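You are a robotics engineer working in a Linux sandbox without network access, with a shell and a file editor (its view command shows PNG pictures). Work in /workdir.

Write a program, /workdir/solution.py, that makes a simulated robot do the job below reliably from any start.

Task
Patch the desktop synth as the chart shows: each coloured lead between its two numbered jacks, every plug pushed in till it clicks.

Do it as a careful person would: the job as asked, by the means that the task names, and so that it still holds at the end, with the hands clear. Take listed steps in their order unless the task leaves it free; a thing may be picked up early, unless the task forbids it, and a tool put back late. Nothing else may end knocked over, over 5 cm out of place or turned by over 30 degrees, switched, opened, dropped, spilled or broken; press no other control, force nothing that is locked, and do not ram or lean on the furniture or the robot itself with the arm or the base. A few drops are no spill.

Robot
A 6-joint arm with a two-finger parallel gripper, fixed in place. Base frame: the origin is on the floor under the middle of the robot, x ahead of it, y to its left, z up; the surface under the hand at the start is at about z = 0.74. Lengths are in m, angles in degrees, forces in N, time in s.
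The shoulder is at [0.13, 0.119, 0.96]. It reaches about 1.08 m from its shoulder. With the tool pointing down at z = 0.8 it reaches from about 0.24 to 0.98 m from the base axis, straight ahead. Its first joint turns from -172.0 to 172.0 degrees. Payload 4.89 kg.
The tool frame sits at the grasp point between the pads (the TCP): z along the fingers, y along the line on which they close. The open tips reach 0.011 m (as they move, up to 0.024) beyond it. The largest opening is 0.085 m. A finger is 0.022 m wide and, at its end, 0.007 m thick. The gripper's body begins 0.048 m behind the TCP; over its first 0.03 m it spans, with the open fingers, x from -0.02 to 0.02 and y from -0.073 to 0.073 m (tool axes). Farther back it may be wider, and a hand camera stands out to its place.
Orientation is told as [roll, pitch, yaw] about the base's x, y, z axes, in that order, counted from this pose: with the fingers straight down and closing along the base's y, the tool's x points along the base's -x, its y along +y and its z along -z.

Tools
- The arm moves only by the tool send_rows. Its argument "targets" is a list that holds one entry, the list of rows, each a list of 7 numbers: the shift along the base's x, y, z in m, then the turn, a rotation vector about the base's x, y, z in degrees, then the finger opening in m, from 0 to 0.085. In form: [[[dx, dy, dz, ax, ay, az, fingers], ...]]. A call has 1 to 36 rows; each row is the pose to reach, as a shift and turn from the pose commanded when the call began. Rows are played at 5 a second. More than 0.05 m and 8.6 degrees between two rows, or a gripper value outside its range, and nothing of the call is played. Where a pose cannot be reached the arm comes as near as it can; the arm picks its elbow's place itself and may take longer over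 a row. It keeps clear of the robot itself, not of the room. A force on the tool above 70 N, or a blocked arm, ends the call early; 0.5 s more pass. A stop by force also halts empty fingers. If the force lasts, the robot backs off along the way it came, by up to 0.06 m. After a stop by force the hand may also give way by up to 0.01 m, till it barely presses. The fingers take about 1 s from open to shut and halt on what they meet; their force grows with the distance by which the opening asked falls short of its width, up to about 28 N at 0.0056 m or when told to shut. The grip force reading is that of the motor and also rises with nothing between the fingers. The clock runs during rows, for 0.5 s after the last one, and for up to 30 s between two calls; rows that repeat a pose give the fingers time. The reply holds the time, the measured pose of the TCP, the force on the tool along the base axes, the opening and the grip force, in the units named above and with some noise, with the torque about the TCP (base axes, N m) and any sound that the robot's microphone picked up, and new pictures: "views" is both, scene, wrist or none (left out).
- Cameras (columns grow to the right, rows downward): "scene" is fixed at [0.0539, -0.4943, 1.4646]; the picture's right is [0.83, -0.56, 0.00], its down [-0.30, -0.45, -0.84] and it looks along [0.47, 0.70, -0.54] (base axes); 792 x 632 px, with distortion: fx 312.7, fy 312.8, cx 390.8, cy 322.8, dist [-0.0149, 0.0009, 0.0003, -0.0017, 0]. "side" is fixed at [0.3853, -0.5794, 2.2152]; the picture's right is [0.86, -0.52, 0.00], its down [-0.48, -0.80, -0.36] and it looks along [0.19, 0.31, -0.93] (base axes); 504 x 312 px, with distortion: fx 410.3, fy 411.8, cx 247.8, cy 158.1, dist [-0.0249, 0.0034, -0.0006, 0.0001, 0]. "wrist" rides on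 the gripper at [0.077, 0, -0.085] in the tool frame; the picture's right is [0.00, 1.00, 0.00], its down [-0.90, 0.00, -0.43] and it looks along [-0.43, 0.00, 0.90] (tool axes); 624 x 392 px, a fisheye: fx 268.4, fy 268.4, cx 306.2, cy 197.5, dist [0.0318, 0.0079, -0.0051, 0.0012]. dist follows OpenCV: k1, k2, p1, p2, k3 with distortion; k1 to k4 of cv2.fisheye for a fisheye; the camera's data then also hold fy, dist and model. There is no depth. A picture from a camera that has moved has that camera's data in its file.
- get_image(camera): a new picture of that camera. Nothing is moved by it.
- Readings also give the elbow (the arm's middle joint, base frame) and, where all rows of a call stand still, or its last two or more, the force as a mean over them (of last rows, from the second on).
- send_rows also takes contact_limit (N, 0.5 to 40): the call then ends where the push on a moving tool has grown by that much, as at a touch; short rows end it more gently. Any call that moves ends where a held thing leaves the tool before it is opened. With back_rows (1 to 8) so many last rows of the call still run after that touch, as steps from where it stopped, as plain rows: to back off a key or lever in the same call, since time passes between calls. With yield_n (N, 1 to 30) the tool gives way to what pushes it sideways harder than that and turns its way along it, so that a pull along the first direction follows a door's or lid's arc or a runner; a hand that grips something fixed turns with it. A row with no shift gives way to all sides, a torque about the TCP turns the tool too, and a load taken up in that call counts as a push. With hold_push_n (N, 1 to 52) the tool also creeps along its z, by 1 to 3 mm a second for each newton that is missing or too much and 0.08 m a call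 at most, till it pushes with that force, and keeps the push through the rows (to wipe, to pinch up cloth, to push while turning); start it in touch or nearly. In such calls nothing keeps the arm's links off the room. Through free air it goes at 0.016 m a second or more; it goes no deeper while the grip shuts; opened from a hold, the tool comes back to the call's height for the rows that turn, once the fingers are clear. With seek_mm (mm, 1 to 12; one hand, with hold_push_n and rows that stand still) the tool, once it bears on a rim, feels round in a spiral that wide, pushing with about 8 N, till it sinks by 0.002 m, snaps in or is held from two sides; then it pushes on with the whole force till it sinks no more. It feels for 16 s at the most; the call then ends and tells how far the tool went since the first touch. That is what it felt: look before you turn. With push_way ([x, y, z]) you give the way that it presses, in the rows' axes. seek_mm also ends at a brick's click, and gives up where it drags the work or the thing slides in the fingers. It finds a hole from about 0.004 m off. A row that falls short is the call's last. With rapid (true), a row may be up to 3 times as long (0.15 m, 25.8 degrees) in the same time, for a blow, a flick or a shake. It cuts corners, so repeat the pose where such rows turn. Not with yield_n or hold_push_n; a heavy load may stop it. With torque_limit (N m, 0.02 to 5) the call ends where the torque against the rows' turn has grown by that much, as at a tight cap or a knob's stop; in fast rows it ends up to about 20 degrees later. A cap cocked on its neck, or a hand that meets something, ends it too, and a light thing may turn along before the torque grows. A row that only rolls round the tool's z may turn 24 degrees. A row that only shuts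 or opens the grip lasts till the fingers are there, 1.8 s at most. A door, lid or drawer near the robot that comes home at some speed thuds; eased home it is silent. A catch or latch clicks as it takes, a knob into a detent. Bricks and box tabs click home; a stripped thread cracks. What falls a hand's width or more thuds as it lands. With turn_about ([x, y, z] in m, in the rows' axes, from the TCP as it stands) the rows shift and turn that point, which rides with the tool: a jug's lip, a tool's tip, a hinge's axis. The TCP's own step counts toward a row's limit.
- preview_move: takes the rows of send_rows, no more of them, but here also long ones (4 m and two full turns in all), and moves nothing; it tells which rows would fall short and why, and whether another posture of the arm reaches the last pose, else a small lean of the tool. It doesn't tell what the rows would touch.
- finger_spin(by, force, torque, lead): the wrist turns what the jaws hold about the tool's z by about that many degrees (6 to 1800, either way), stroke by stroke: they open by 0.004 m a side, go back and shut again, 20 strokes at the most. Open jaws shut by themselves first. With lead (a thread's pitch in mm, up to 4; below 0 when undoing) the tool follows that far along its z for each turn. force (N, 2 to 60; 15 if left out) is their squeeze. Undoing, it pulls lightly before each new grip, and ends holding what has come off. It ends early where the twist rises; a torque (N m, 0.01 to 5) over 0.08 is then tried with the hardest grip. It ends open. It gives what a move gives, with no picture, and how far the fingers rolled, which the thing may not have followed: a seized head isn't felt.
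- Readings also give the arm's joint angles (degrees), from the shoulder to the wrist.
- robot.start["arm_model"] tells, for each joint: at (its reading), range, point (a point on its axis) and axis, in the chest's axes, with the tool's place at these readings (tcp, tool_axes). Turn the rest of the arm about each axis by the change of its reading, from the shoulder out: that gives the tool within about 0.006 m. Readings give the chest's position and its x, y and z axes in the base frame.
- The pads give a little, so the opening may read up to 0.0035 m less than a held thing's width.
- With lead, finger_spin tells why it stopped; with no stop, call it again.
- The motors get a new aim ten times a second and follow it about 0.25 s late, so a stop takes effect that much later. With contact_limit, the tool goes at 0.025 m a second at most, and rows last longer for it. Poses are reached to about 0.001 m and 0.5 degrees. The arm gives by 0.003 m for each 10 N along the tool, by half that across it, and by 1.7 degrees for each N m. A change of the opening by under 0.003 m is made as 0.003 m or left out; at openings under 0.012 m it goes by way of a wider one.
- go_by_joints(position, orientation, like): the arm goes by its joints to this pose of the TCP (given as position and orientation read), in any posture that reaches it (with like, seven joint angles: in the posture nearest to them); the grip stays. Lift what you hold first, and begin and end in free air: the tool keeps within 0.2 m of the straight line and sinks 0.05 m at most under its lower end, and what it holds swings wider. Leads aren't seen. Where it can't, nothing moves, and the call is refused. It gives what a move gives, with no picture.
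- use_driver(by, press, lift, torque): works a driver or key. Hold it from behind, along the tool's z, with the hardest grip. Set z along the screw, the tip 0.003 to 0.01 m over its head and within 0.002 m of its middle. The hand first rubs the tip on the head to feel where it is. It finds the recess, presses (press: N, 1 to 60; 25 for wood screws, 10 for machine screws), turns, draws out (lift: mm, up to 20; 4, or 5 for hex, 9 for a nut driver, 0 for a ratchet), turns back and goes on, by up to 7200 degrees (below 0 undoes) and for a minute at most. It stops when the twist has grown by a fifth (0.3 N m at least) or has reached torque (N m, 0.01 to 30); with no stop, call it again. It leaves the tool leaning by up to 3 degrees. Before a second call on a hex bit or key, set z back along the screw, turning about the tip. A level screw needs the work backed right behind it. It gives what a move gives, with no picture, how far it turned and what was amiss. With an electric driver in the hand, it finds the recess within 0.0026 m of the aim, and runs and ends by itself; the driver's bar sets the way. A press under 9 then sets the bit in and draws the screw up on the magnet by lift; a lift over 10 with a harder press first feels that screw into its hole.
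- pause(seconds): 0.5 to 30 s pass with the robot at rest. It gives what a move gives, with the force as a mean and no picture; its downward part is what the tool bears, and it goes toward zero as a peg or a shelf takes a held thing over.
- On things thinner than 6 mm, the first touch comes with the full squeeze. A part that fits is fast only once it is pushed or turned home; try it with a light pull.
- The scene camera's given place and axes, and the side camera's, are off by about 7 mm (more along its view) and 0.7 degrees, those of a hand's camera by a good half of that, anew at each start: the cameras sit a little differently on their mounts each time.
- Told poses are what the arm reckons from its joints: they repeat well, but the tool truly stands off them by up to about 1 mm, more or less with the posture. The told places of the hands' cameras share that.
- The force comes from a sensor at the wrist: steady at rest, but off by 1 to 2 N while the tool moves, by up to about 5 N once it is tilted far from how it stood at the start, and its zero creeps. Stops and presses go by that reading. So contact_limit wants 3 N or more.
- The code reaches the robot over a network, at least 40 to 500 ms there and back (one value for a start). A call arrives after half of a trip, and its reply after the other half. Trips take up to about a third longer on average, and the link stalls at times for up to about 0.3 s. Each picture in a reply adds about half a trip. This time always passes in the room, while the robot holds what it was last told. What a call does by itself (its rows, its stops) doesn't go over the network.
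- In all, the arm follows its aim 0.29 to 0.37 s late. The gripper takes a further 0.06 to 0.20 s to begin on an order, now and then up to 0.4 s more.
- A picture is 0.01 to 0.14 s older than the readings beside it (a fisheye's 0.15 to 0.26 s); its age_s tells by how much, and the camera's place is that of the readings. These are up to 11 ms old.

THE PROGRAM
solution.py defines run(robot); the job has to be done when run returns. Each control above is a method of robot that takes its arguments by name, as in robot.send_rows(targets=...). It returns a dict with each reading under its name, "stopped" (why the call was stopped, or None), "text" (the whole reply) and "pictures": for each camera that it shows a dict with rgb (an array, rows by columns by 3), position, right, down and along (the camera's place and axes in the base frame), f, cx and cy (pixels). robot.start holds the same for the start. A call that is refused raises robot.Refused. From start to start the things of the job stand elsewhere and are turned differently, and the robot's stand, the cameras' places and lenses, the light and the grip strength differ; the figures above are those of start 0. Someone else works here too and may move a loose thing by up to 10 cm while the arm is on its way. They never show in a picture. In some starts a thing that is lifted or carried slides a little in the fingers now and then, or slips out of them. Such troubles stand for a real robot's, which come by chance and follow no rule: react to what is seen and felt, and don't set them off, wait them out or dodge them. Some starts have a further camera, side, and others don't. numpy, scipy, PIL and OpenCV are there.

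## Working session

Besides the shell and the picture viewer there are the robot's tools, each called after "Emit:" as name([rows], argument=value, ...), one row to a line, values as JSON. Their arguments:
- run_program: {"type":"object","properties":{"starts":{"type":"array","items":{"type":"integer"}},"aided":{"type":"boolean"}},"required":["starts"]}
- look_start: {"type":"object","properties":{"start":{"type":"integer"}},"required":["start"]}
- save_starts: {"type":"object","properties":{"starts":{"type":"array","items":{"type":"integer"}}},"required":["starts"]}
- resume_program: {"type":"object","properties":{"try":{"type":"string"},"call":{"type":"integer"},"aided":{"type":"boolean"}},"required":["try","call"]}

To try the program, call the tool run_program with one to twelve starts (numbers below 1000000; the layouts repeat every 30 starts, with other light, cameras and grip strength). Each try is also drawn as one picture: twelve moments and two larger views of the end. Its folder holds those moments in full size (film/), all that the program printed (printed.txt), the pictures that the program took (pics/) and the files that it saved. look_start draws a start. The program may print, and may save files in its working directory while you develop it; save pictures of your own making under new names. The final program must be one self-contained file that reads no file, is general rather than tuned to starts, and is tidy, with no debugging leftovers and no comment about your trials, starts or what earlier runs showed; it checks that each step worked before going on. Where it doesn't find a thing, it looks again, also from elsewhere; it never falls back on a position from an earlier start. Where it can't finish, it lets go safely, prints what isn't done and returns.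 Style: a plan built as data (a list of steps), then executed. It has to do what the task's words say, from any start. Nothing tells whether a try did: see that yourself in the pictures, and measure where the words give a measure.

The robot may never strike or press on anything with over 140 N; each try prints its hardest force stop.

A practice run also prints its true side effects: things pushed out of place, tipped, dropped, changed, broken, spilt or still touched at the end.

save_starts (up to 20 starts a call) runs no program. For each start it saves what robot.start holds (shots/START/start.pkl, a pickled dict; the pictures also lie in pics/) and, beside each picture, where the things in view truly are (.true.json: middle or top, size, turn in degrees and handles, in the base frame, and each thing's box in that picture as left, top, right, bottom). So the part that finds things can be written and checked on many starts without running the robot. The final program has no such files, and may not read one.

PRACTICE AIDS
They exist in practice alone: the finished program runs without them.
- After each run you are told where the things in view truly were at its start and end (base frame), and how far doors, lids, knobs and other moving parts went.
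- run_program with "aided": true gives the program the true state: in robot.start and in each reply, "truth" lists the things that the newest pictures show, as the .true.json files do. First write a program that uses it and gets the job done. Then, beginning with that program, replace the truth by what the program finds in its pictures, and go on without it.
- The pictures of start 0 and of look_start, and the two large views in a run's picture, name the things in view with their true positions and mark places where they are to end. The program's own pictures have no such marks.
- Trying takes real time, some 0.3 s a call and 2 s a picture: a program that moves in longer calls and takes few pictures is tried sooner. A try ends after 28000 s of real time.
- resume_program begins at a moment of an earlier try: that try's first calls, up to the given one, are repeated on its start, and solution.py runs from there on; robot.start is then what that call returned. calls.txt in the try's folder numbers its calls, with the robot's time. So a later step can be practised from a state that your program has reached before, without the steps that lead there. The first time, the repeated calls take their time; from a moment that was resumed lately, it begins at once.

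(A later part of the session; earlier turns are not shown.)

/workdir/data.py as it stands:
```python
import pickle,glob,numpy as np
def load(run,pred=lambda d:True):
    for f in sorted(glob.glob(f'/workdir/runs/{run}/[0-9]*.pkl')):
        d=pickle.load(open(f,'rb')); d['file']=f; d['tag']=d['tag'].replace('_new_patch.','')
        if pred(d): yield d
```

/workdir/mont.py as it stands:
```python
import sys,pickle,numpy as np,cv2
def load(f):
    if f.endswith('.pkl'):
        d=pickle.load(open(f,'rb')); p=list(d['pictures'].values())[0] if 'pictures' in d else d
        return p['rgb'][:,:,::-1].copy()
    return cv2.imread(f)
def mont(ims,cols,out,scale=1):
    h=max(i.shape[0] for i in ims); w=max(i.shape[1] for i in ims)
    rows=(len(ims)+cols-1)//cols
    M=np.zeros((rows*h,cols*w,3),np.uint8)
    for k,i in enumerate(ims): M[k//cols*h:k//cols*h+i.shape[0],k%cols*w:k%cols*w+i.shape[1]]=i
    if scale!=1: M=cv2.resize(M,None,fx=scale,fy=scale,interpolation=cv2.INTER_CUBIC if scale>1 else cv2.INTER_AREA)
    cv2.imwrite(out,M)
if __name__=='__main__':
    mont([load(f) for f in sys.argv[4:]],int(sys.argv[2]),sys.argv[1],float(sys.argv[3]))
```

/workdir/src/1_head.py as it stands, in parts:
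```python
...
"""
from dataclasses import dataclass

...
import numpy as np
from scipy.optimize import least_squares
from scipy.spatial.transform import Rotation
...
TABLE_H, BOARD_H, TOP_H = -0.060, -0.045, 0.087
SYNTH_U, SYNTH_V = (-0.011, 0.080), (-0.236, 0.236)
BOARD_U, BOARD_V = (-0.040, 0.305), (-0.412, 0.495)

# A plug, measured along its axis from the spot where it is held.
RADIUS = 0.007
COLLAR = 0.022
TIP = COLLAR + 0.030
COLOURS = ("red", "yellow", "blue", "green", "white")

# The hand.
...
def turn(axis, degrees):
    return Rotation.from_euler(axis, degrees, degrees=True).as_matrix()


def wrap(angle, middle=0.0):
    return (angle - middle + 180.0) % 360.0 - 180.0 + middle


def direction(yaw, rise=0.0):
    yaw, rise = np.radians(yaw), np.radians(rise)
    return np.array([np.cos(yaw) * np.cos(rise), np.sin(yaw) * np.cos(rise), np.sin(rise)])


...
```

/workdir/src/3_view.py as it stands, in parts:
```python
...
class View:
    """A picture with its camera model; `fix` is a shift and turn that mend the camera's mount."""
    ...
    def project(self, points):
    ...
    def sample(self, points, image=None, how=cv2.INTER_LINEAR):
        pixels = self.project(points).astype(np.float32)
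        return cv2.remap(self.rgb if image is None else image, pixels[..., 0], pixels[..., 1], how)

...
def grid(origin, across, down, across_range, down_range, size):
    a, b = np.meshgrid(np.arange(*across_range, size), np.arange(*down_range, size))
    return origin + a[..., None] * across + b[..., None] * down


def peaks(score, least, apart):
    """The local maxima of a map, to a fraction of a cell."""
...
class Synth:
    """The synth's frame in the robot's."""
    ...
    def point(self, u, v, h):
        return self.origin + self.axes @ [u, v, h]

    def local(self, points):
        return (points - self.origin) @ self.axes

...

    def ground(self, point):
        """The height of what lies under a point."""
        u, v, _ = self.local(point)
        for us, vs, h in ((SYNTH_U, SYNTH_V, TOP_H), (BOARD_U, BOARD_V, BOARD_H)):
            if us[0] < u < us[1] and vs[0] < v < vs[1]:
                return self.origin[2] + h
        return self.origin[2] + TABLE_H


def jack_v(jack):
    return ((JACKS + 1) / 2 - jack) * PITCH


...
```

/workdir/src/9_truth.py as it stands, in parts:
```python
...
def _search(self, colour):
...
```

```bash
cd /workdir; python3 -c "
from data import *
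from mont import mont
ims=[d['pictures']['wrist']['rgb'][:,:,::-1].copy() for d in load('011_start0',lambda d:'search' in d['tag'] or 'chart' in d['tag'])]
print(len(ims)); mont(ims[:9],3,'v/a.png',1)
"
```

```text
11
```

View /workdir/v/a.png

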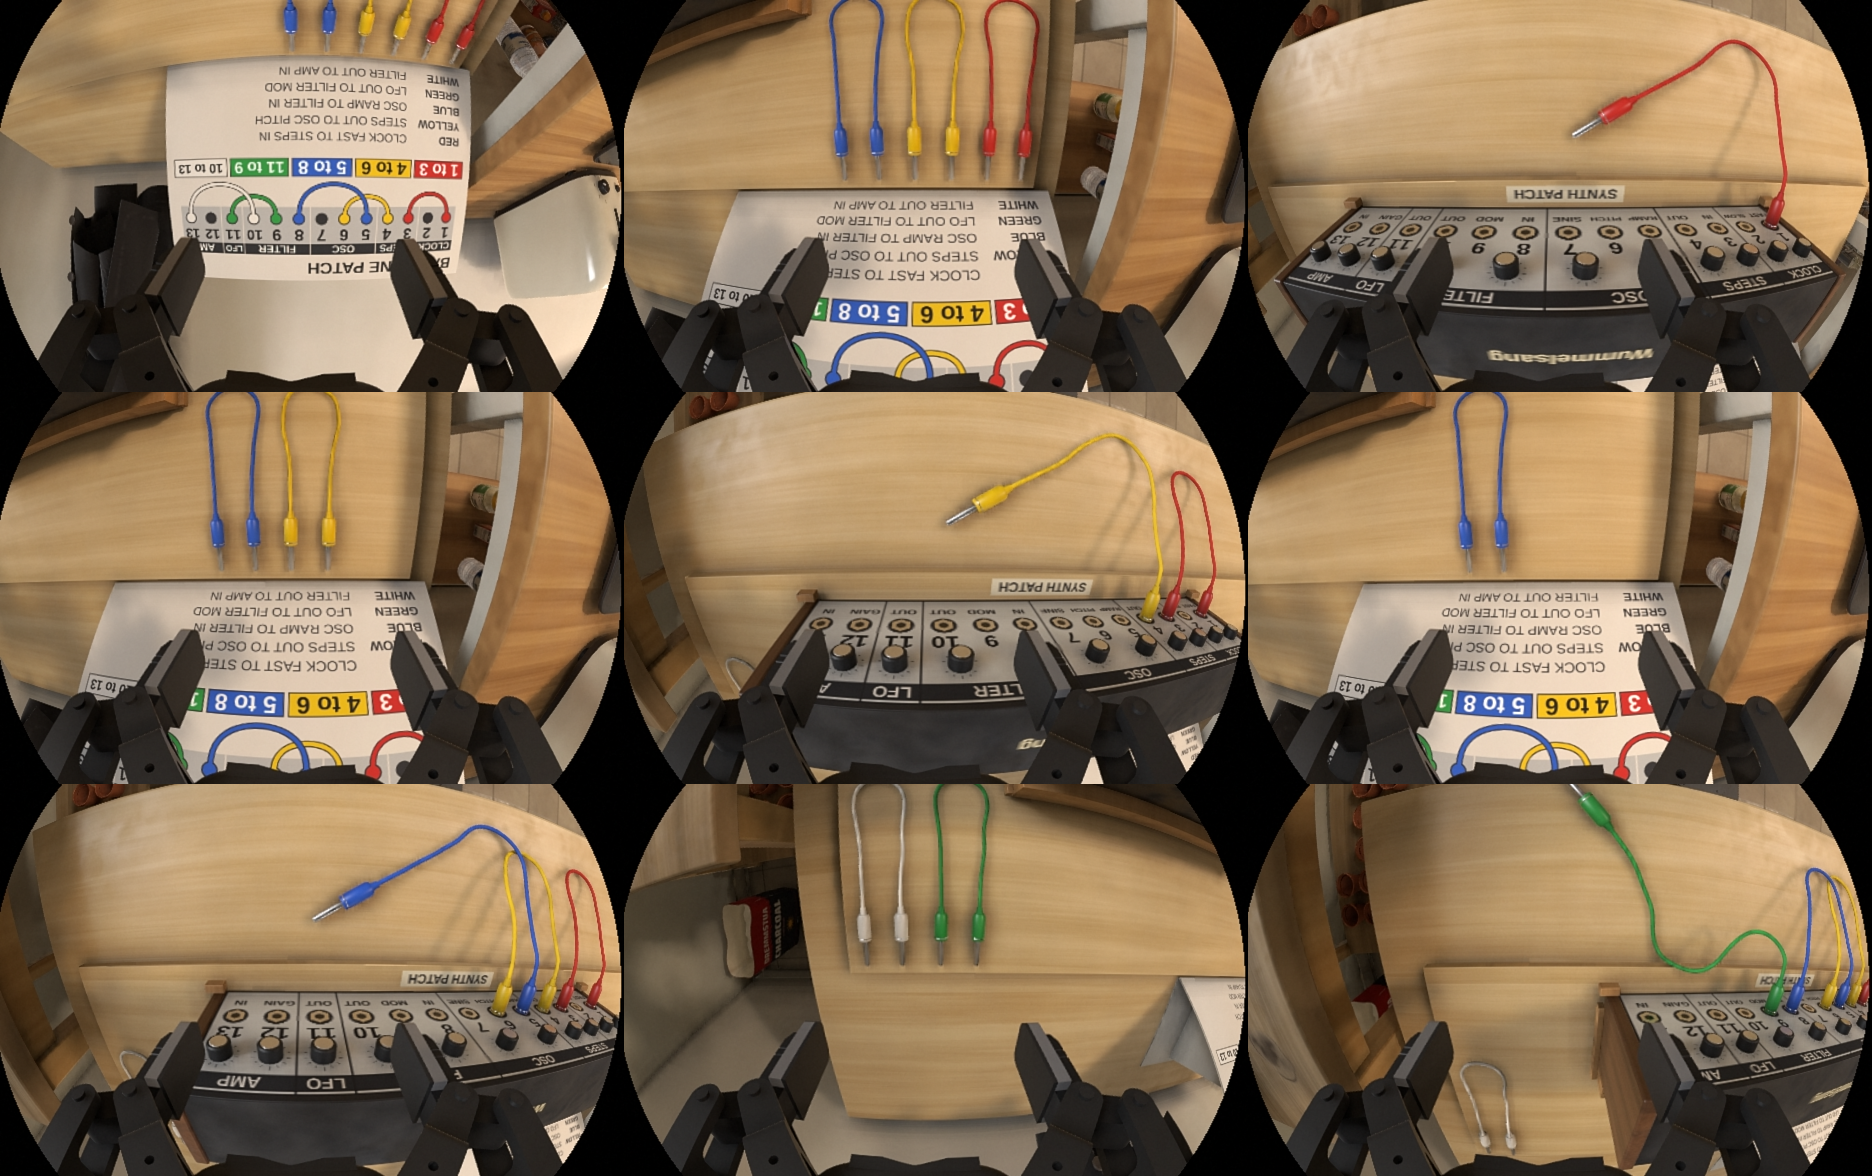

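```bash
cd /workdir; python3 -c "
from data import *
from mont import mont
ds=[d for d in load('011_start0',lambda d:d['tag']=='pick.look' and d['width']<0.04)]
ims=[d['pictures']['wrist']['rgb'][:,:,::-1].copy() for d in ds]
ds=[d for d in load('011_start0',lambda d:d['tag']=='insert' or 'check' in d['tag'])]
im2=[d['pictures']['wrist']['rgb'][:,:,::-1].copy() for d in ds]
print(len(ims),len(im2)); mont([ims[0],ims[3],ims[8],ims[9],im2[6],im2[7],im2[-4],im2[-3],im2[-2]],3,'v/a.png',1)
"
```

```text
10 23
```

View /workdir/v/a.png

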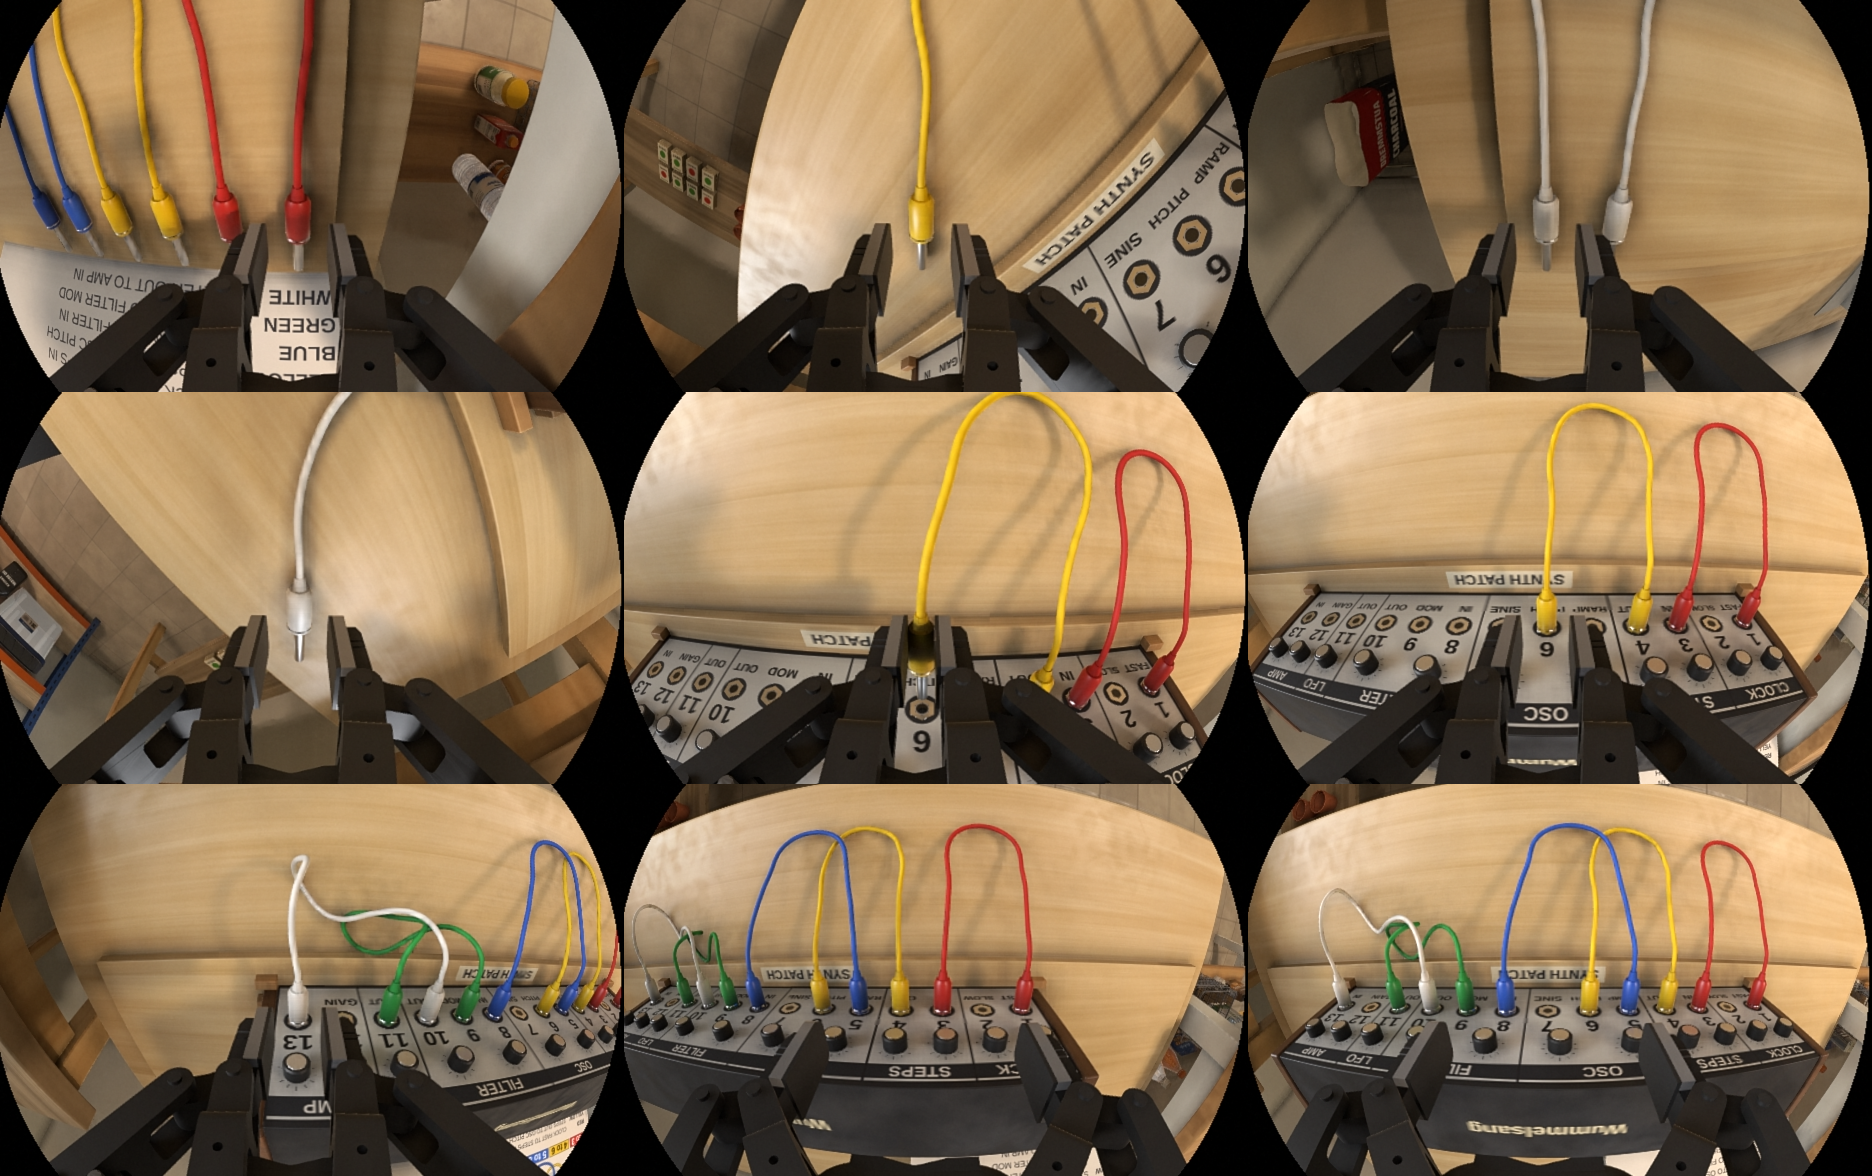

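```bash
cd /workdir; cat > src/4_plugs.py <<'EOF'
# ---------------------------------------------------------------- the plugs

@dataclass
class Plug:
    place: np.ndarray  # the spot on its axis where it is to be held
    yaw: float  # the way its pin points
    rise: float = 0.0
    match: float = 0.0

    @property
    def axis(self):
        return direction(self.yaw, self.rise)


def log_colours(rgb):
    """Each pixel's red and blue against its green, and its brightness, as logarithms."""
    logs = np.log(cv2.GaussianBlur(rgb.astype(np.float32), (0, 0), 0.7) + 6)
    return np.dstack([logs[..., 0] - logs[..., 1], logs[..., 2] - logs[..., 1], logs.mean(2)])


def tint(view, colour):
    """How much each pixel has of a lead's colour, from 0 for the bench's wood to 1."""
    logs = log_colours(view.rgb)
    lit, wood = logs[logs[..., 2] > 4.0], np.array([*WOOD, 0.0])
    for spread in (0.25, 0.12, 0.08):
        wood = np.median(lit[np.hypot(*((lit - wood)[:, :2] * [1.5, 1]).T) < spread], axis=0)
    logs, hue = logs - wood, np.array(HUES[colour])
    along = logs[..., :2] @ hue / (hue @ hue)
    across = logs[..., :2] @ [-hue[1], hue[0]] / np.linalg.norm(hue)
    share = along.clip(0, 1) * np.exp(-(across / (0.12 + 0.3 * np.linalg.norm(hue) * along.clip(0, 2))) ** 4)
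    if colour == "white":
        share *= (3 - along).clip(0, 1) * ((logs[..., 2] + 0.7) / 0.4).clip(0, 1)
    return (share * ((logs[..., 2] + 2.0) / 0.5).clip(0, 1)).astype(np.float32)


class Sighting:
    """One colour in one picture, to be compared with a plug's outline."""

    CELL = 0.001
    ALONG, ACROSS = np.arange(-0.030, 0.066, CELL), np.arange(-0.014, 0.0141, CELL)

    def __init__(self, view, colour):
        self.view, self.colour, self.tint = view, colour, tint(view, colour)

    def outline(self, plug):
        """What the tint round a plug should look like from the camera."""
        offset = plug.place - self.view.place
        distance = np.linalg.norm(np.cross(offset, plug.axis))
        pattern = np.zeros((len(self.ALONG), len(self.ACROSS)), np.float32)
        for profile, share in ((PIN_PROFILE, 0.6 * (self.colour == "white")), (BODY_PROFILE, 1.0)):
            places, radii = np.transpose(profile)
            discs = np.arange(places[0], places[-1] + 1e-6, self.CELL / 2)
            slant = np.maximum(np.abs(discs + offset @ plug.axis) / distance, 0.06)
            half = np.interp(discs, places, radii) ** 2 - ((self.ALONG[:, None] - discs) / slant) ** 2
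            half = np.sqrt(half.max(1).clip(0))[:, None]
            pattern += (share - pattern) * ((half - np.abs(self.ACROSS)) / self.CELL + 0.5).clip(0, 1) * (half > 0)
        return cv2.GaussianBlur(pattern, (0, 0), 1.1 * np.linalg.norm(offset) / self.view.focal[0] / self.CELL)

    def match(self, plug, outline):
        """How well the picture shows that outline at a plug, up to 1."""
        side = np.cross(plug.axis, plug.place - self.view.place)
        points = plug.place + self.ALONG[:, None, None] * plug.axis + self.ACROSS[:, None] * side / np.linalg.norm(side)
        seen = self.view.sample(points, self.tint)
        seen, outline = seen - seen.mean(), outline - outline.mean()
        return (seen * outline).mean() / np.sqrt((seen.var() + 0.004) * outline.var())


def fit_plug(sightings, plug, ways):
    """Shift and turn a plug, in the given ways alone, to where it best matches the pictures."""
    def moved(steps):
        change = steps @ ways
        return Plug(plug.place + change[:3], plug.yaw + change[3], plug.rise + change[4])

    def misfit(steps):
        return -np.mean([each.match(moved(steps), outline) for each, outline in zip(sightings, outlines)])

    outlines, count = [each.outline(plug) for each in sightings], len(ways)
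    simplex = np.vstack([np.zeros(count), np.eye(count)])
    fit = minimize(misfit, simplex[0], method="Nelder-Mead",
                   options={"initial_simplex": simplex, "xatol": 0.04, "fatol": 0.001})
    return replace(moved(fit.x), match=-fit.fun)


SLIDE = np.diag([0.002, 0.002, 0, 4, 0])[[0, 1, 3]]


def find_plugs(sighting, synth):
    """The plugs that lie in a picture, best match first."""
    view, size = sighting.view, 0.002
    floor = grid(synth.origin, synth.inward, synth.left, BENCH_U, BENCH_V, size)
    floor[..., 2] = synth.ground(floor) + RADIUS
    image = view.sample(floor, sighting.tint) * (np.linalg.norm(floor - view.place, axis=-1) < 0.45)
    blobs = cv2.GaussianBlur(image, (0, 0), 0.005 / size) - cv2.GaussianBlur(image, (0, 0), 0.012 / size)
    spots = peaks(blobs, 0.14, 9).round().astype(int)
    plugs = []
    for column, row in sorted(spots, key=lambda spot: -blobs[spot[1], spot[0]])[:12]:
        tries = [Plug(floor[row, column] - 0.007 * direction(yaw), yaw) for yaw in range(0, 360, 12)]
        best = max(tries, key=lambda plug: sighting.match(plug, sighting.outline(plug)))
        both = [Plug(floor[row, column] - 0.007 * direction(yaw), yaw) for yaw in (best.yaw, best.yaw + 180)]
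        fits = [fit_plug([sighting], plug, SLIDE) for plug in both]
        fits.sort(key=lambda plug: -plug.match)
        fits[0].other = fits[1].match
        plugs.append(fits[0])
    return sorted(plugs, key=lambda plug: -plug.match)


EOF
python3 - <<'EOF'
import re
s=open('/workdir/src/1_head.py').read()
s=s.replace("from dataclasses import dataclass","from dataclasses import dataclass, replace").replace("import least_squares","import least_squares, minimize")
s=s.replace("BOARD_U, BOARD_V = (-0.040, 0.305), (-0.412, 0.495)\n","BOARD_U, BOARD_V = (-0.040, 0.305), (-0.412, 0.495)\nBENCH_U, BENCH_V = (-0.230, 0.320), (-0.470, 0.550)\n")
s=s.replace('COLOURS = ("red", "yellow", "blue", "green", "white")\n','''BODY_PROFILE = [(-0.036, 0.002), (-0.0145, 0.002), (-0.014, 0.0034), (-0.0075, 0.0034),
                (-0.004, RADIUS), (0.020, RADIUS)]  # place, radius
PIN_PROFILE = [(0.020, 0.0032), (TIP - 0.001, 0.0032)]

# Colours, as the logarithms of red and of blue over green; a lead's are told against the wood's.
WOOD = (0.19, -0.35)
HUES = {"red": (1.0, 0.18), "yellow": (0.03, -1.1), "blue": (-0.56, 0.95),
        "green": (-0.97, -0.35), "white": (-0.125, 0.26)}
''')
open('/workdir/src/1_head.py','w').write(s)
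s=open('/workdir/src/3_view.py').read()
a=s.index('    def ground(self, point):'); b=s.index('def jack_v')
s=s[:a]+'''    def ground(self, points):
        """The height of what lies under each point."""
        u, v, _ = np.moveaxis(self.local(points), -1, 0)
        over = [(us[0] < u) & (u < us[1]) & (vs[0] < v) & (v < vs[1])
                for us, vs in ((SYNTH_U, SYNTH_V), (BOARD_U, BOARD_V))]
        return self.origin[2] + np.select(over, [TOP_H, BOARD_H], TABLE_H)


'''+s[b:]
open('/workdir/src/3_view.py','w').write(s)
EOF
cat > lib.py <<'EOF'
import glob
for _f in sorted(glob.glob('/workdir/src/[1-5]_*.py')): exec(compile(open(_f).read(),_f,'exec'))
np.set_printoptions(suppress=True,linewidth=200)
def true_plugs(d,colour):
    out={}
    for t in d.get('truth') or []:
        if t['name']==colour+' synth plug':
            rise=t['tilt']-90; out[tuple(t['centre'])]=Plug(np.array(t['centre'])-(COLLAR-0.003)*direction(t['yaw']+90,rise),t['yaw']+90,rise)
    return list(out.values())
RUNS=['011_start%d'%i for i in (0,1,2,3,5,9,11,16)]
EOF
cat > t_plug.py <<'EOF'
from lib import *
from data import load
import time,sys,pickle
res=[]
for run in RUNS[int(sys.argv[1])::2]:
    for d in load(run,lambda d:d['tag'] in('pick._search.look','pick.look')):
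        sy=Synth(*d['synth']); v=View(d['pictures']['wrist'],d['fix']); c=d['colour']
        t0=time.time(); s=Sighting(v,c); ps=find_plugs(s,sy); dt=time.time()-t0
        T=[p for p in true_plugs(d,c)]
        res.append(dict(file=d['file'],tag=d['tag'],w=d['width'],colour=c,synth=d['synth'],dt=dt,found=[(p.place,p.yaw,p.match,p.other) for p in ps],true=[(p.place,p.yaw,p.rise,v.project(p.place)) for p in T]))
pickle.dump(res,open(f'/tmp/plug{sys.argv[1]}.pkl','wb'))
EOF
time (OMP_NUM_THREADS=1 python3 t_plug.py 0 & OMP_NUM_THREADS=1 python3 t_plug.py 1; wait)
cat > t_plug_sum.py <<'EOF'
from lib import *
import pickle,collections
res=pickle.load(open('/tmp/plug0.pkl','rb'))+pickle.load(open('/tmp/plug1.pkl','rb'))
print('dt',np.mean([r['dt'] for r in res]),max(r['dt'] for r in res))
G=collections.defaultdict(list); FP=collections.defaultdict(list)
for r in res:
    sy=Synth(*r['synth']); kind='survey' if 'search' in r['tag'] else ('hover' if r['w']<0.04 else 'close')
    used=set()
    for pl,yaw,rise,px in r['true']:
        u,v,h=sy.local(pl)
        if abs(h)<0.006 and abs(u+0.022)<0.01: continue
        if not(20<px[0]<600 and 12<px[1]<225): continue
        m=[(np.linalg.norm((f[0]-pl)[:2]),k) for k,f in enumerate(r['found'])]
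        if m and min(m)[0]<0.02:
            k=min(m)[1]; f=r['found'][k]; used.add(k); e=(f[0]-pl)@turn('z',yaw)*1000
            G[kind,r['colour']].append([*e,wrap(f[1]-yaw),f[2],f[2]-f[3]])
            if abs(wrap(f[1]-yaw))>5 or f[2]<0.7 or np.abs(e[:2]).max()>4: print('BAD',r['file'][14:],kind,r['colour'],e.round(1),round(wrap(f[1]-yaw)),round(f[2],2),round(f[3],2),'rise',rise,px.round())
        else: print('MISS',r['file'][14:],kind,r['colour'],(sy.local(pl)*1000).round(),rise,px.round())
    for k,f in enumerate(r['found']):
        if k not in used and all(np.linalg.norm((f[0]-t[0])[:2])>0.02 for t in r['true']): FP[r['colour']].append((round(f[2],2),r['file'][14:],(sy.local(f[0])*1000).round()))
for k in sorted(G):
    a=np.array(G[k]); print(k,len(a),'med',np.median(a,0).round(2),'sd',a[:,:4].std(0).round(2),'min',a[:,4:].min(0).round(2))
for c in FP: print(c,sorted(FP[c],key=lambda x:-x[0])[:4])
EOF
python3 t_plug_sum.py
```

```text
dt 0.44265365404356655 0.848534107208252
BAD 011_start0/182.pkl hover white [14.1  1.5 -0.5] -178 0.78 0.78 rise 0 [369. 207.]
MISS 011_start0/204.pkl hover white [-135. -276.  -54.] 0 [294. 205.]
BAD 011_start2/113.pkl close blue [13.   3.8  0.4] -1 0.94 0.74 rise 0 [289. 122.]
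MISS 011_start2/160.pkl survey green [ -87. -255.  -53.] 0 [342. 116.]
MISS 011_start2/162.pkl close green [ -87. -255.  -53.] 0 [307. 124.]
MISS 011_start2/166.pkl hover green [ -87. -255.  -53.] 0 [303. 129.]
MISS 011_start2/174.pkl survey green [ -87. -255.  -53.] 0 [342. 116.]
MISS 011_start2/176.pkl close green [ -87. -255.  -53.] 0 [306. 124.]
MISS 011_start2/180.pkl hover green [ -87. -255.  -53.] 0 [302. 129.]
MISS 011_start2/188.pkl survey green [ -87. -255.  -53.] 0 [343. 116.]
MISS 011_start2/190.pkl close green [ -87. -255.  -53.] 0 [307. 123.]
MISS 011_start2/194.pkl hover green [ -87. -255.  -53.] 0 [303. 128.]
MISS 011_start2/202.pkl survey green [ -87. -255.  -53.] 0 [343. 116.]
MISS 011_start2/204.pkl close green [ -87. -255.  -53.] 0 [306. 123.]
MISS 011_start2/208.pkl hover green [ -87. -255.  -53.] 0 [302. 129.]
MISS 011_start2/216.pkl survey green [ -87. -255.  -53.] 0 [343. 117.]
MISS 011_start2/218.pkl close green [ -87. -255.  -53.] 0 [306. 124.]
MISS 011_start2/222.pkl hover green [ -87. -255.  -53.] 0 [303. 129.]
MISS 011_start2/230.pkl survey green [ -87. -255.  -53.] 0 [342. 116.]
MISS 011_start2/232.pkl close green [ -87. -255.  -53.] 0 [306. 124.]
MISS 011_start2/236.pkl hover green [ -87. -255.  -53.] 0 [303. 129.]
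BAD 011_start5/067.pkl close yellow [14.9  3.4  2.7] -1 0.87 0.67 rise 0 [296. 121.]
BAD 011_start5/103.pkl close blue [ 4.5 -1.1  2.7] -1 0.95 0.73 rise 0 [307. 116.]
BAD 011_start5/105.pkl close blue [19.8 -0.6  2.7] -1 0.93 0.74 rise 0 [296. 115.]
BAD 011_start5/140.pkl survey green [-4.5  2.2  2.7] 0 0.95 0.65 rise 0 [389.  18.]
BAD 011_start5/142.pkl close green [4.3 0.  2.7] 0 0.94 0.64 rise 0 [306. 123.]
BAD 011_start5/161.pkl close white [ 4.1 -1.   1.7] 0 0.96 0.88 rise 0 [225. 170.]
BAD 011_start5/209.pkl close white [ 4.1 -1.4  1.7] 0 0.97 0.89 rise 0 [282. 161.]
BAD 011_start11/009.pkl hover red [-5.5 -0.1 -2.1] -1 0.9 0.66 rise 0 [236. 204.]
BAD 011_start11/031.pkl close red [-1.5  4.1 -1.1] -1 0.94 0.65 rise 0 [289. 120.]
BAD 011_start11/176.pkl survey green [-15.1  -2.4 167. ] 109 0.57 0.42 rise -88 [455.  59.]
BAD 011_start11/177.pkl survey green [-14.9  -5.3 167. ] 75 0.65 0.53 rise -88 [311.  43.]
BAD 011_start11/178.pkl survey green [-13.5  -4.2 167. ] 106 0.57 0.38 rise -88 [453.  60.]
BAD 011_start11/179.pkl survey green [-15.   -4.6 167. ] 76 0.65 0.38 rise -88 [310.  43.]
BAD 011_start11/180.pkl survey green [-13.   -5.1 167. ] 106 0.56 0.42 rise -88 [453.  60.]
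BAD 011_start11/181.pkl survey green [-15.3  -5.  167. ] 76 0.65 0.53 rise -88 [311.  43.]
BAD 011_start11/182.pkl survey green [-14.4  -3.1 167. ] 107 0.56 0.37 rise -88 [454.  60.]
BAD 011_start11/183.pkl survey green [-15.   -4.8 167. ] 76 0.64 0.42 rise -88 [311.  43.]
BAD 011_start11/184.pkl survey green [-13.6  -3.4 167. ] 107 0.56 0.41 rise -88 [454.  59.]
BAD 011_start11/185.pkl survey green [-14.7  -4.3 167. ] 75 0.65 0.43 rise -88 [310.  43.]
BAD 011_start11/186.pkl survey green [-12.4  -6.2 167. ] 104 0.57 0.38 rise -88 [454.  60.]
BAD 011_start11/187.pkl survey green [-15.3  -4.4 167. ] 74 0.65 0.42 rise -88 [311.  43.]
MISS 011_start1/073.pkl close yellow [-79. -62. -52.] 0 [300. 118.]
BAD 011_start9/009.pkl close red [ 5.1  0.9 -0.2] 0 0.93 0.67 rise 0 [290. 133.]
BAD 011_start9/009.pkl close red [ 4.  -0.5 -0.2] -1 0.94 0.69 rise 0 [225. 138.]
BAD 011_start9/029.pkl close red [ 4.3  0.2 -0.2] 0 0.93 0.66 rise 0 [288. 131.]
BAD 011_start9/029.pkl close red [ 5.8 -0.7 -0.2] -1 0.94 0.68 rise 0 [223. 136.]
BAD 011_start9/059.pkl close red [ 7.1 -0.3 -0.2] 0 0.94 0.68 rise 0 [291. 132.]
BAD 011_start9/059.pkl close red [ 6.8 -2.2 -0.2] -1 0.94 0.69 rise 0 [226. 137.]
('close', 'blue') 20 med [ 1.75  0.75 -0.36 -0.54  0.95  0.23] sd [4.71 0.97 1.36 0.48] min [0.93 0.19]
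('close', 'green') 16 med [ 0.81  0.55 -0.48  0.06  0.96  0.28] sd [1.17 0.82 1.32 0.32] min [0.93 0.2 ]
('close', 'red') 45 med [ 0.97  0.66 -0.18 -0.21  0.94  0.28] sd [2.05 0.95 1.65 0.49] min [0.91 0.23]
('close', 'white') 21 med [ 2.35 -0.41  1.66 -0.4   0.96  0.08] sd [1.35 1.08 1.17 0.29] min [0.9  0.05]
('close', 'yellow') 20 med [-0.08  1.09 -0.48 -0.35  0.94  0.28] sd [3.57 0.81 1.37 0.58] min [0.87 0.18]
('hover', 'blue') 16 med [ 0.62  0.79 -0.52 -0.52  0.95  0.2 ] sd [1.01 0.48 1.1  0.35] min [0.92 0.18]
('hover', 'green') 16 med [-0.05  0.59 -0.48  0.15  0.96  0.24] sd [1.4  0.67 1.32 0.36] min [0.89 0.22]
('hover', 'red') 31 med [ 0.11  0.53 -0.18 -0.2   0.95  0.25] sd [1.47 0.43 1.88 0.68] min [0.87 0.23]
('hover', 'white') 20 med [ 3.14 -0.81  1.66 -0.15  0.96  0.07] sd [ 2.7   1.02  1.19 38.71] min [0.78 0.  ]
('hover', 'yellow') 15 med [-0.85  0.75 -0.48 -0.32  0.95  0.25] sd [0.64 0.53 1.15 0.55] min [0.88 0.22]
('survey', 'blue') 18 med [ 1.22  0.35 -0.48 -0.44  0.96  0.2 ] sd [1.24 0.4  1.27 0.38] min [0.94 0.18]
('survey', 'green') 28 med [-1.29 -0.44  1.66  0.31  0.95  0.22] sd [ 7.32  2.51 82.72 46.21] min [0.56 0.12]
('survey', 'red') 38 med [ 1.48  0.49 -0.18  0.2   0.95  0.25] sd [1.31 1.05 1.76 0.5 ] min [0.91 0.22]
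('survey', 'white') 21 med [ 2.8  -0.54  1.66 -0.35  0.96  0.08] sd [1.27 0.83 1.17 0.26] min [0.8  0.05]
('survey', 'yellow') 18 med [ 0.1   0.65 -0.48  0.04  0.95  0.24] sd [1.36 0.55 1.27 0.71] min [0.93 0.19]
red [(np.float64(0.94), '011_start3/026.pkl', array([ -1., 249., -38.])), (np.float64(0.94), '011_start3/026.pkl', array([ -0., 249., -38.])), (np.float64(0.94), '011_start3/026.pkl', array([  1., 249., -38.])), (np.float64(0.93), '011_start11/028.pkl', array([ -1., 249., -38.]))]
yellow [(np.float64(0.93), '011_start3/068.pkl', array([  1., 148., -38.])), (np.float64(0.91), '011_start0/070.pkl', array([  1., 147., -38.])), (np.float64(0.91), '011_start5/064.pkl', array([  1., 147., -38.])), (np.float64(0.91), '011_start11/081.pkl', array([  1., 147., -38.]))]
blue [(np.float64(0.9), '011_start11/129.pkl', array([  1., 114., -38.])), (np.float64(0.89), '011_start0/112.pkl', array([  4., 114., -38.])), (np.float64(0.89), '011_start2/110.pkl', array([  3., 113., -38.])), (np.float64(0.89), '011_start3/108.pkl', array([  2., 114., -38.]))]
green [(np.float64(0.96), '011_start2/160.pkl', array([-100., -220.,  -53.])), (np.float64(0.96), '011_start2/162.pkl', array([-101., -220.,  -53.])), (np.float64(0.96), '011_start2/166.pkl', array([-102., -220.,  -53.])), (np.float64(0.96), '011_start2/174.pkl', array([-100., -220.,  -53.]))]
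white [(np.float64(0.83), '011_start3/192.pkl', array([ 112., -156.,  -38.])), (np.float64(0.82), '011_start5/173.pkl', array([  80., -189.,   94.])), (np.float64(0.82), '011_start3/192.pkl', array([ 112., -156.,  -38.])), (np.float64(0.81), '011_start0/201.pkl', array([ 104., -163.,  -38.]))]
real	1m7.831s
user	1m46.485s
sys	0m1.781s
```

```bash
cd /workdir; cat > t_white.py <<'EOF'
from lib import *
from mont import mont
import pickle,sys
ims=[]
for f in sys.argv[2:]:
    d=pickle.load(open('runs/'+f,'rb')); v=View(d['pictures']['wrist'],d['fix'])
    t=tint(v,sys.argv[1])
    ims+=[v.rgb[:,:,::-1].copy(),cv2.cvtColor((t*255).astype(np.uint8),cv2.COLOR_GRAY2BGR)]
mont(ims,4,'v/a.png',0.78)
EOF
python3 t_white.py white 011_start0/182.pkl 011_start0/204.pkl 011_start3/192.pkl 011_start5/173.pkl 011_start0/201.pkl 011_start0/178.pkl
```

```text
(no output)
```

View /workdir/v/a.png

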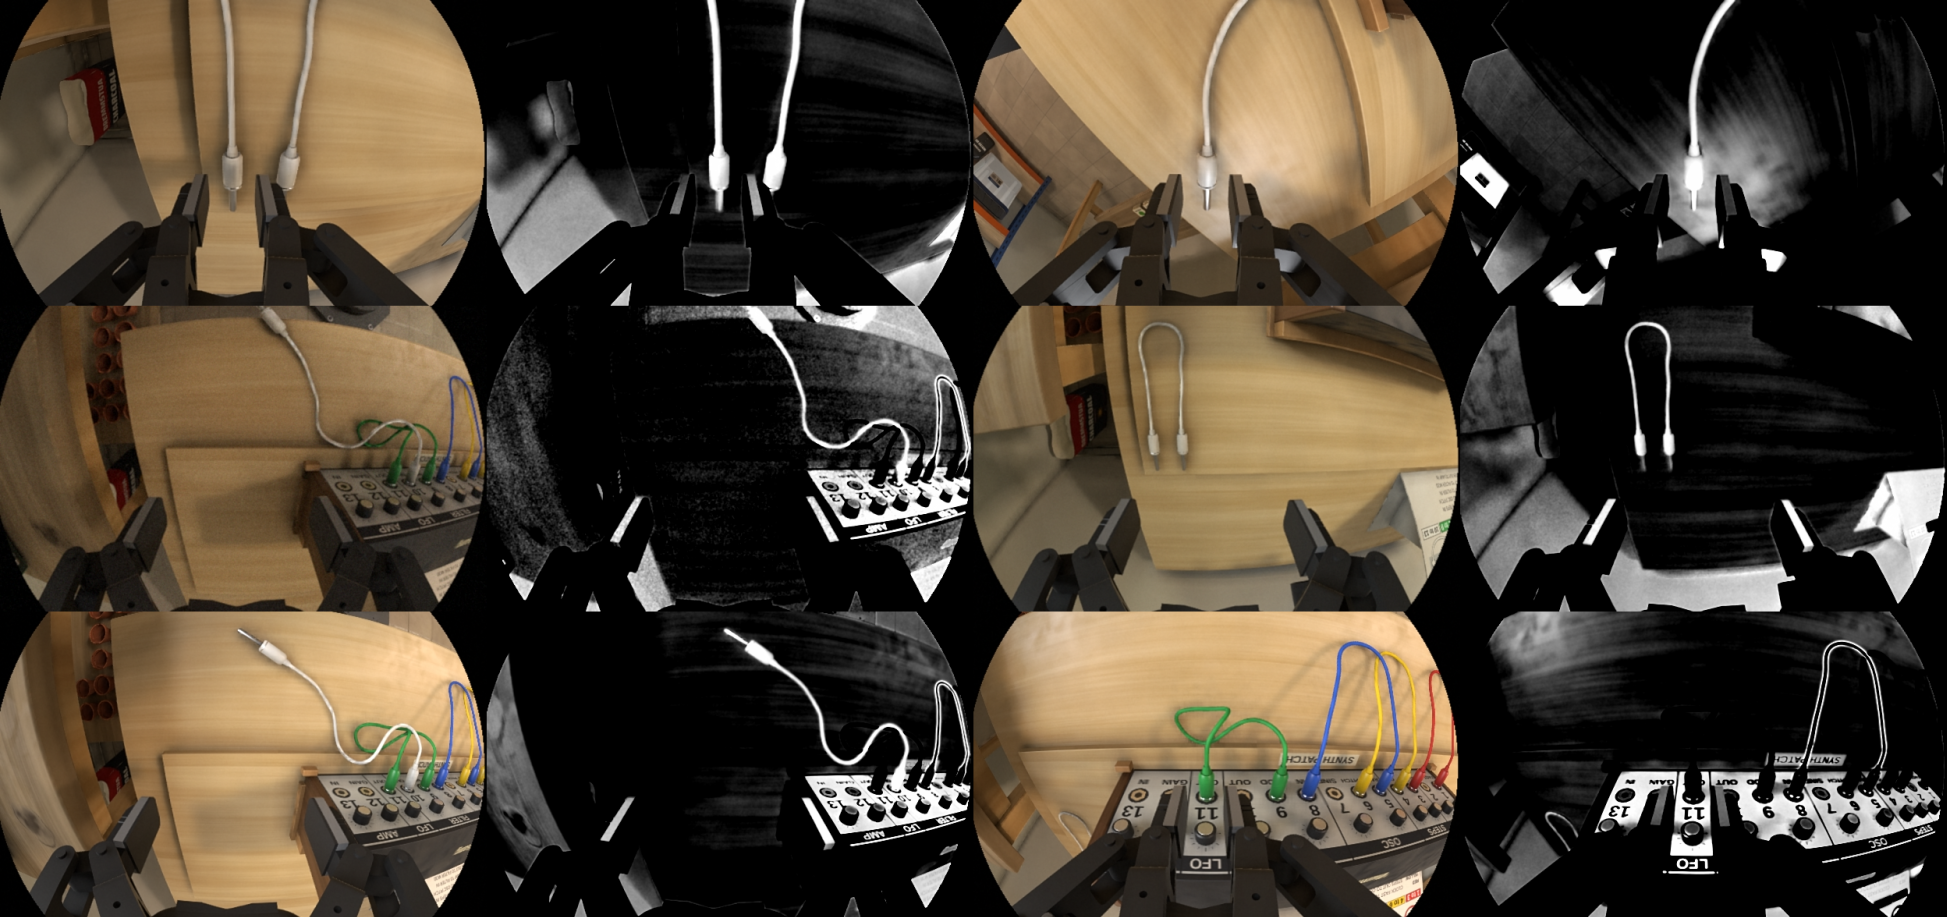

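```bash
cd /workdir; grep -H "SHORT" runs/011_start*/log.txt | cut -c1-200 | awk -F: '{c[$1]++; if(c[$1]<=7) print}' | sed 's/runs.011_//; s/_new_patch.//' | cut -c1-150; python3 - <<'EOF'
import pickle,numpy as np
S=[pickle.load(open(f'/workdir/shots/{i}/start.pkl','rb')) for i in range(30)]
print({tuple(s['chest position']) for s in S}); print(S[0]['arm_model'])
print([ (i,np.round(s['position'],2).tolist(),np.round(s['orientation']).tolist()) for i,s in enumerate(S)])
EOF
```

```text
start0/log.txt:140 t=320.5 bring_lead  [ 238.5 -302.6  335.8] 0.3 10.2 0.0 F [-0.2  0.8 -1.2] w 0.014  SHORT   green off [-0.2 -0.5 -0.3] yaw 0 rise 0
start0/log.txt:180 t=412.4 pick.look  [ 260.7 -341.2  150.4] -0.1 0.4 0.1 F [ 0.  -0.1 -0.8] w 0.0848  SHORT   PIC
start0/log.txt:187 t=425.7 bring_lead  [ 238.4 -384.   231.1] 0.3 10.0 -0.1 F [-0.4  0.7 -1.2] w 0.014  SHORT   white off [ 0.2 -0.2 -0.6] yaw 0 rise 
start1/log.txt:158 t=339.4 bring_lead  [ 237.4 -303.7  353.4] -0.0 10.5 -0.2 F [-0.2  0.5  0.2] w 0.0136  SHORT   green off [-0.   0.3  2.8] yaw 0 ris
start1/log.txt:206 t=440.3 pick.look  [ 265.2 -352.7  151.2] -0.0 0.1 -0.3 F [ 0.3  0.6 -0.1] w 0.0853  SHORT   PIC
start1/log.txt:213 t=453.0 bring_lead  [ 237.  -385.9  235.1] -0.0 10.2 -0.1 F [ 0.4 -0.1 -0.5] w 0.0139  SHORT   white off [ 0.1 -0.6  0.5] yaw 0 ris
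start16/log.txt:41 t=89.3 pick.look  [-110.    19.8   -6.4] -66.9 3.2 4.3 F [ 0.3  0.4 -0.5] w 0.028  SHORT   PIC
start16/log.txt:42 t=90.5 pick cont [-110.    19.8   -6.4] -66.9 3.2 4.3 F [ 0.4  0.2 -0.3] w 0.028  SHORT   
start16/log.txt:43 t=92.0 pick cont [-110.    19.8   -6.4] -66.9 3.2 4.3 F [0.3 0.2 0. ] w 0.028  SHORT   
start16/log.txt:47 t=98.5 pick  [-110.3   19.7   -5.2] -66.9 3.2 4.3 F [ 0.   0.1 -0.5] w 0.028  SHORT   
start16/log.txt:53 t=107.6 pick.look  [-110.1   17.8   -5.5] -67.1 3.0 4.0 F [ 0.3  0.3 -0.7] w 0.028  SHORT   PIC
start16/log.txt:54 t=108.8 pick cont [-110.    19.1   -6.4] -67.1 2.9 3.9 F [ 0.3  0.5 -0.3] w 0.028  SHORT   
start16/log.txt:55 t=110.3 pick cont [-110.    18.9   -6.5] -67.1 3.0 4.0 F [ 0.4  0.4 -0.5] w 0.028  SHORT   
start2/log.txt:141 t=309.2 pick.look  [ 254.1 -317.2  149.7] 0.1 0.4 -0.1 F [ 0.  -0.2 -0.4] w 0.0852  SHORT   PIC
start2/log.txt:148 t=322.4 bring_lead  [ 236.4 -303.6  297.4] 0.2 10.3 -0.3 F [-0.2  0.5 -0.9] w 0.014  SHORT   green off [1.3 0.6 1.2] yaw -0 rise 0 
start2/log.txt:162 t=360.1 pick.look  [-105.5 -214.5   28.3] 113.7 -0.0 -0.4 F [-0.1 -0.2  0.5] w 0.0852  SHORT   PIC
start2/log.txt:166 t=361.9 pick.look  [-105.7 -218.4   24.4] 114.2 0.8 0.6 F [0.2 0.9 0. ] w 0.0296  SHORT   PIC
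start2/log.txt:167 t=363.4 pick cont [-105.1 -223.5   15.1] 114.7 1.8 1.7 F [-0.1  0.2  0.3] w 0.0276  SHORT   
start2/log.txt:168 t=366.2 pick cont [-104.5 -229.4    3.7] 115.1 3.2 3.4 F [0.4 0.2 0. ] w 0.0276  SHORT   
start2/log.txt:172 t=372.3 pick  [-103.8 -232.2    1.4] 115.6 3.7 3.9 F [-0.5  0.2 -0.3] w 0.028  SHORT   
start3/log.txt:128 t=296.6 pick._search.look  [ 241.8 -312.2  149.3] 0.3 0.3 0.0 F [ 0.1 -0.5 -0.5] w 0.0851  SHORT   PIC
start3/log.txt:129 t=297.9 pick.look  [ 243.  -311.   149.4] 0.3 0.4 -0.0 F [ 0.1 -0.6 -0.1] w 0.0851  SHORT   PIC
start3/log.txt:136 t=311.4 bring_lead  [ 235.7 -304.1  279.1] -0.2 10.3 -0.1 F [ 0.1 -0.5 -0.5] w 0.0141  SHORT   green off [-0.4 -0.4  0.2] yaw 0 ris
start3/log.txt:170 t=390.8 pick._search.look  [ 240.9 -314.1  150.2] 0.1 0.4 -0.1 F [-0.1 -0.1  0. ] w 0.0851  SHORT   PIC
start3/log.txt:171 t=392.0 pick.look  [ 241.5 -315.8  149.3] 0.1 0.6 -0.2 F [ 0.  -0.3 -0.1] w 0.0851  SHORT   PIC
start3/log.txt:178 t=405.0 bring_lead  [ 235.  -386.5  149.8] -0.4 10.3 0.0 F [ 0.7 -0.6 -0.3] w 0.0141  SHORT   white off [-0.5  0.  -0.5] yaw 0 rise
start5/log.txt:14 t=28.5 bring_lead  [236.6 467.6 389.7] -0.1 9.9 0.1 F [-0.2  0.6  0.1] w 0.014  SHORT   red off [-0.8  0.1  0.6] yaw 0 rise 0 
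start5/log.txt:120 t=239.3 pick._search.look  [ 208.4 -280.6  141.4] 0.3 1.7 -0.1 F [0.5 1.2 0.2] w 0.085  SHORT   PIC
start5/log.txt:121 t=240.2 pick.look  [ 209.  -280.   141.2] 0.3 1.8 -0.1 F [-0.5  0.3  1. ] w 0.085  SHORT   PIC
start5/log.txt:128 t=251.1 bring_lead  [ 233.1 -302.6  148.9] -0.1 10.2 0.0 F [-1.7  0.2  0.4] w 0.014  SHORT   green off [0.2 0.3 0.5] yaw 0 rise 0 
start5/log.txt:160 t=314.7 pick._search.look  [ 201.7 -290.4  140.1] 0.1 2.0 -0.0 F [0.  0.7 0.2] w 0.0846  SHORT   PIC
start5/log.txt:161 t=315.6 pick.look  [ 202.3 -291.4  140.6] 0.1 2.1 -0.1 F [-0.2 -0.1  0.2] w 0.0846  SHORT   PIC
start5/log.txt:165 t=317.3 pick.look  [ 203.1 -297.3  130.1] -0.0 2.7 0.6 F [-0.3 -0.1  0.7] w 0.0277  SHORT   PIC
{(-0.0002, 0.0, 0.9599), (-0.0002, -0.0001, 0.96), (-0.0001, 0.0, 0.9599), (0.0002, -0.0001, 0.9601), (0.0, -0.0001, 0.96), (0.0001, -0.0001, 0.9598), (0.0001, 0.0, 0.9601), (0.0, 0.0, 0.9599), (-0.0002, 0.0001, 0.9601), (-0.0001, 0.0001, 0.9602), (0.0001, -0.0, 0.96), (-0.0001, -0.0002, 0.96), (0.0001, -0.0001, 0.9601), (0.0, 0.0001, 0.96), (0.0001, 0.0002, 0.9601), (0.0001, 0.0, 0.9599), (0.0, 0.0001, 0.9599), (0.0, -0.0, 0.9601), (-0.0, 0.0002, 0.9598), (-0.0001, -0.0, 0.96), (0.0001, 0.0001, 0.9601), (-0.0001, -0.0001, 0.9601), (0.0, 0.0, 0.96)}
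{'at': [-30.48, -4.73, 0.0, 92.47, 87.83, 89.99, -30.39], 'range': [[-170.0, 170.0], [-95.0, 112.0], [0.0, 0.0], [2.0, 164.0], [-66.0, 273.0], [-170.0, 170.0], [-175.0, 175.0]], 'point': [[0.06, 0.0, 0.0], [0.13, 0.1189, 0.0], [0.13, 0.1189, 0.0], [0.0334, 0.0238, 0.4236], [0.3709, -0.1749, 0.439], [0.4354, -0.0654, 0.439], [0.5217, -0.1162, 0.3391]], 'axis': [[0.0, 0.0, 1.0], [0.5072, 0.8618, 0.0], [0.0, 0.0, 0.0], [0.5072, 0.8618, 0.0], [-0.5072, -0.8618, 0.0], [-0.8618, 0.5072, -0.0015], [0.0014, -0.0006, -1.0]], 'slides': [False, False, False, False, False, False, False], 'tcp': [0.5219, -0.1163, 0.1971], 'tool_axes': [[-1.0, 0.0015, -0.0014], [0.0015, 1.0, -0.0006], [0.0014, -0.0006, -1.0]]}
[(0, [0.52, -0.12, 1.16], [0.0, -0.0, -0.0]), (1, [0.33, -0.35, 1.07], [-0.0, 0.0, 0.0]), (2, [0.54, -0.16, 1.17], [0.0, -0.0, 0.0]), (3, [0.53, 0.04, 1.07], [0.0, 0.0, 0.0]), (4, [0.48, -0.31, 1.14], [0.0, 0.0, 0.0]), (5, [0.49, -0.15, 1.08], [0.0, 0.0, 0.0]), (6, [0.33, -0.32, 1.17], [-0.0, -0.0, 0.0]), (7, [0.47, -0.29, 1.12], [0.0, 0.0, 0.0]), (8, [0.54, -0.16, 1.14], [0.0, -0.0, 0.0]), (9, [0.5, 0.06, 1.11], [0.0, -0.0, 0.0]), (10, [0.48, 0.21, 1.15], [-0.0, 0.0, 0.0]), (11, [0.12, -0.55, 1.16], [0.0, 0.0, 0.0]), (12, [0.5, -0.02, 1.17], [0.0, 0.0, 0.0]), (13, [0.35, -0.26, 1.13], [-0.0, 0.0, 0.0]), (14, [0.46, -0.4, 1.11], [0.0, 0.0, 0.0]), (15, [0.63, -0.04, 1.09], [0.0, 0.0, 0.0]), (16, [0.42, 0.2, 1.13], [0.0, 0.0, 0.0]), (17, [0.43, 0.23, 1.11], [0.0, 0.0, -0.0]), (18, [0.52, -0.29, 1.16], [0.0, 0.0, 0.0]), (19, [0.45, -0.29, 1.14], [0.0, 0.0, 0.0]), (20, [0.36, -0.41, 1.12], [0.0, 0.0, 0.0]), (21, [0.36, -0.3, 1.08], [0.0, 0.0, 0.0]), (22, [0.44, 0.08, 1.17], [-0.0, -0.0, 0.0]), (23, [0.43, -0.2, 1.1], [-0.0, 0.0, 0.0]), (24, [0.49, -0.25, 1.1], [0.0, 0.0, 0.0]), (25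, [0.52, 0.19, 1.11], [0.0, 0.0, 0.0]), (26, [0.41, -0.35, 1.15], [-0.0, -0.0, 0.0]), (27, [0.54, 0.05, 1.14], [0.0, 0.0, 0.0]), (28, [0.57, -0.21, 1.13], [0.0, 0.0, 0.0]), (29, [0.56, -0.3, 1.11], [-0.0, 0.0, 0.0])]
```

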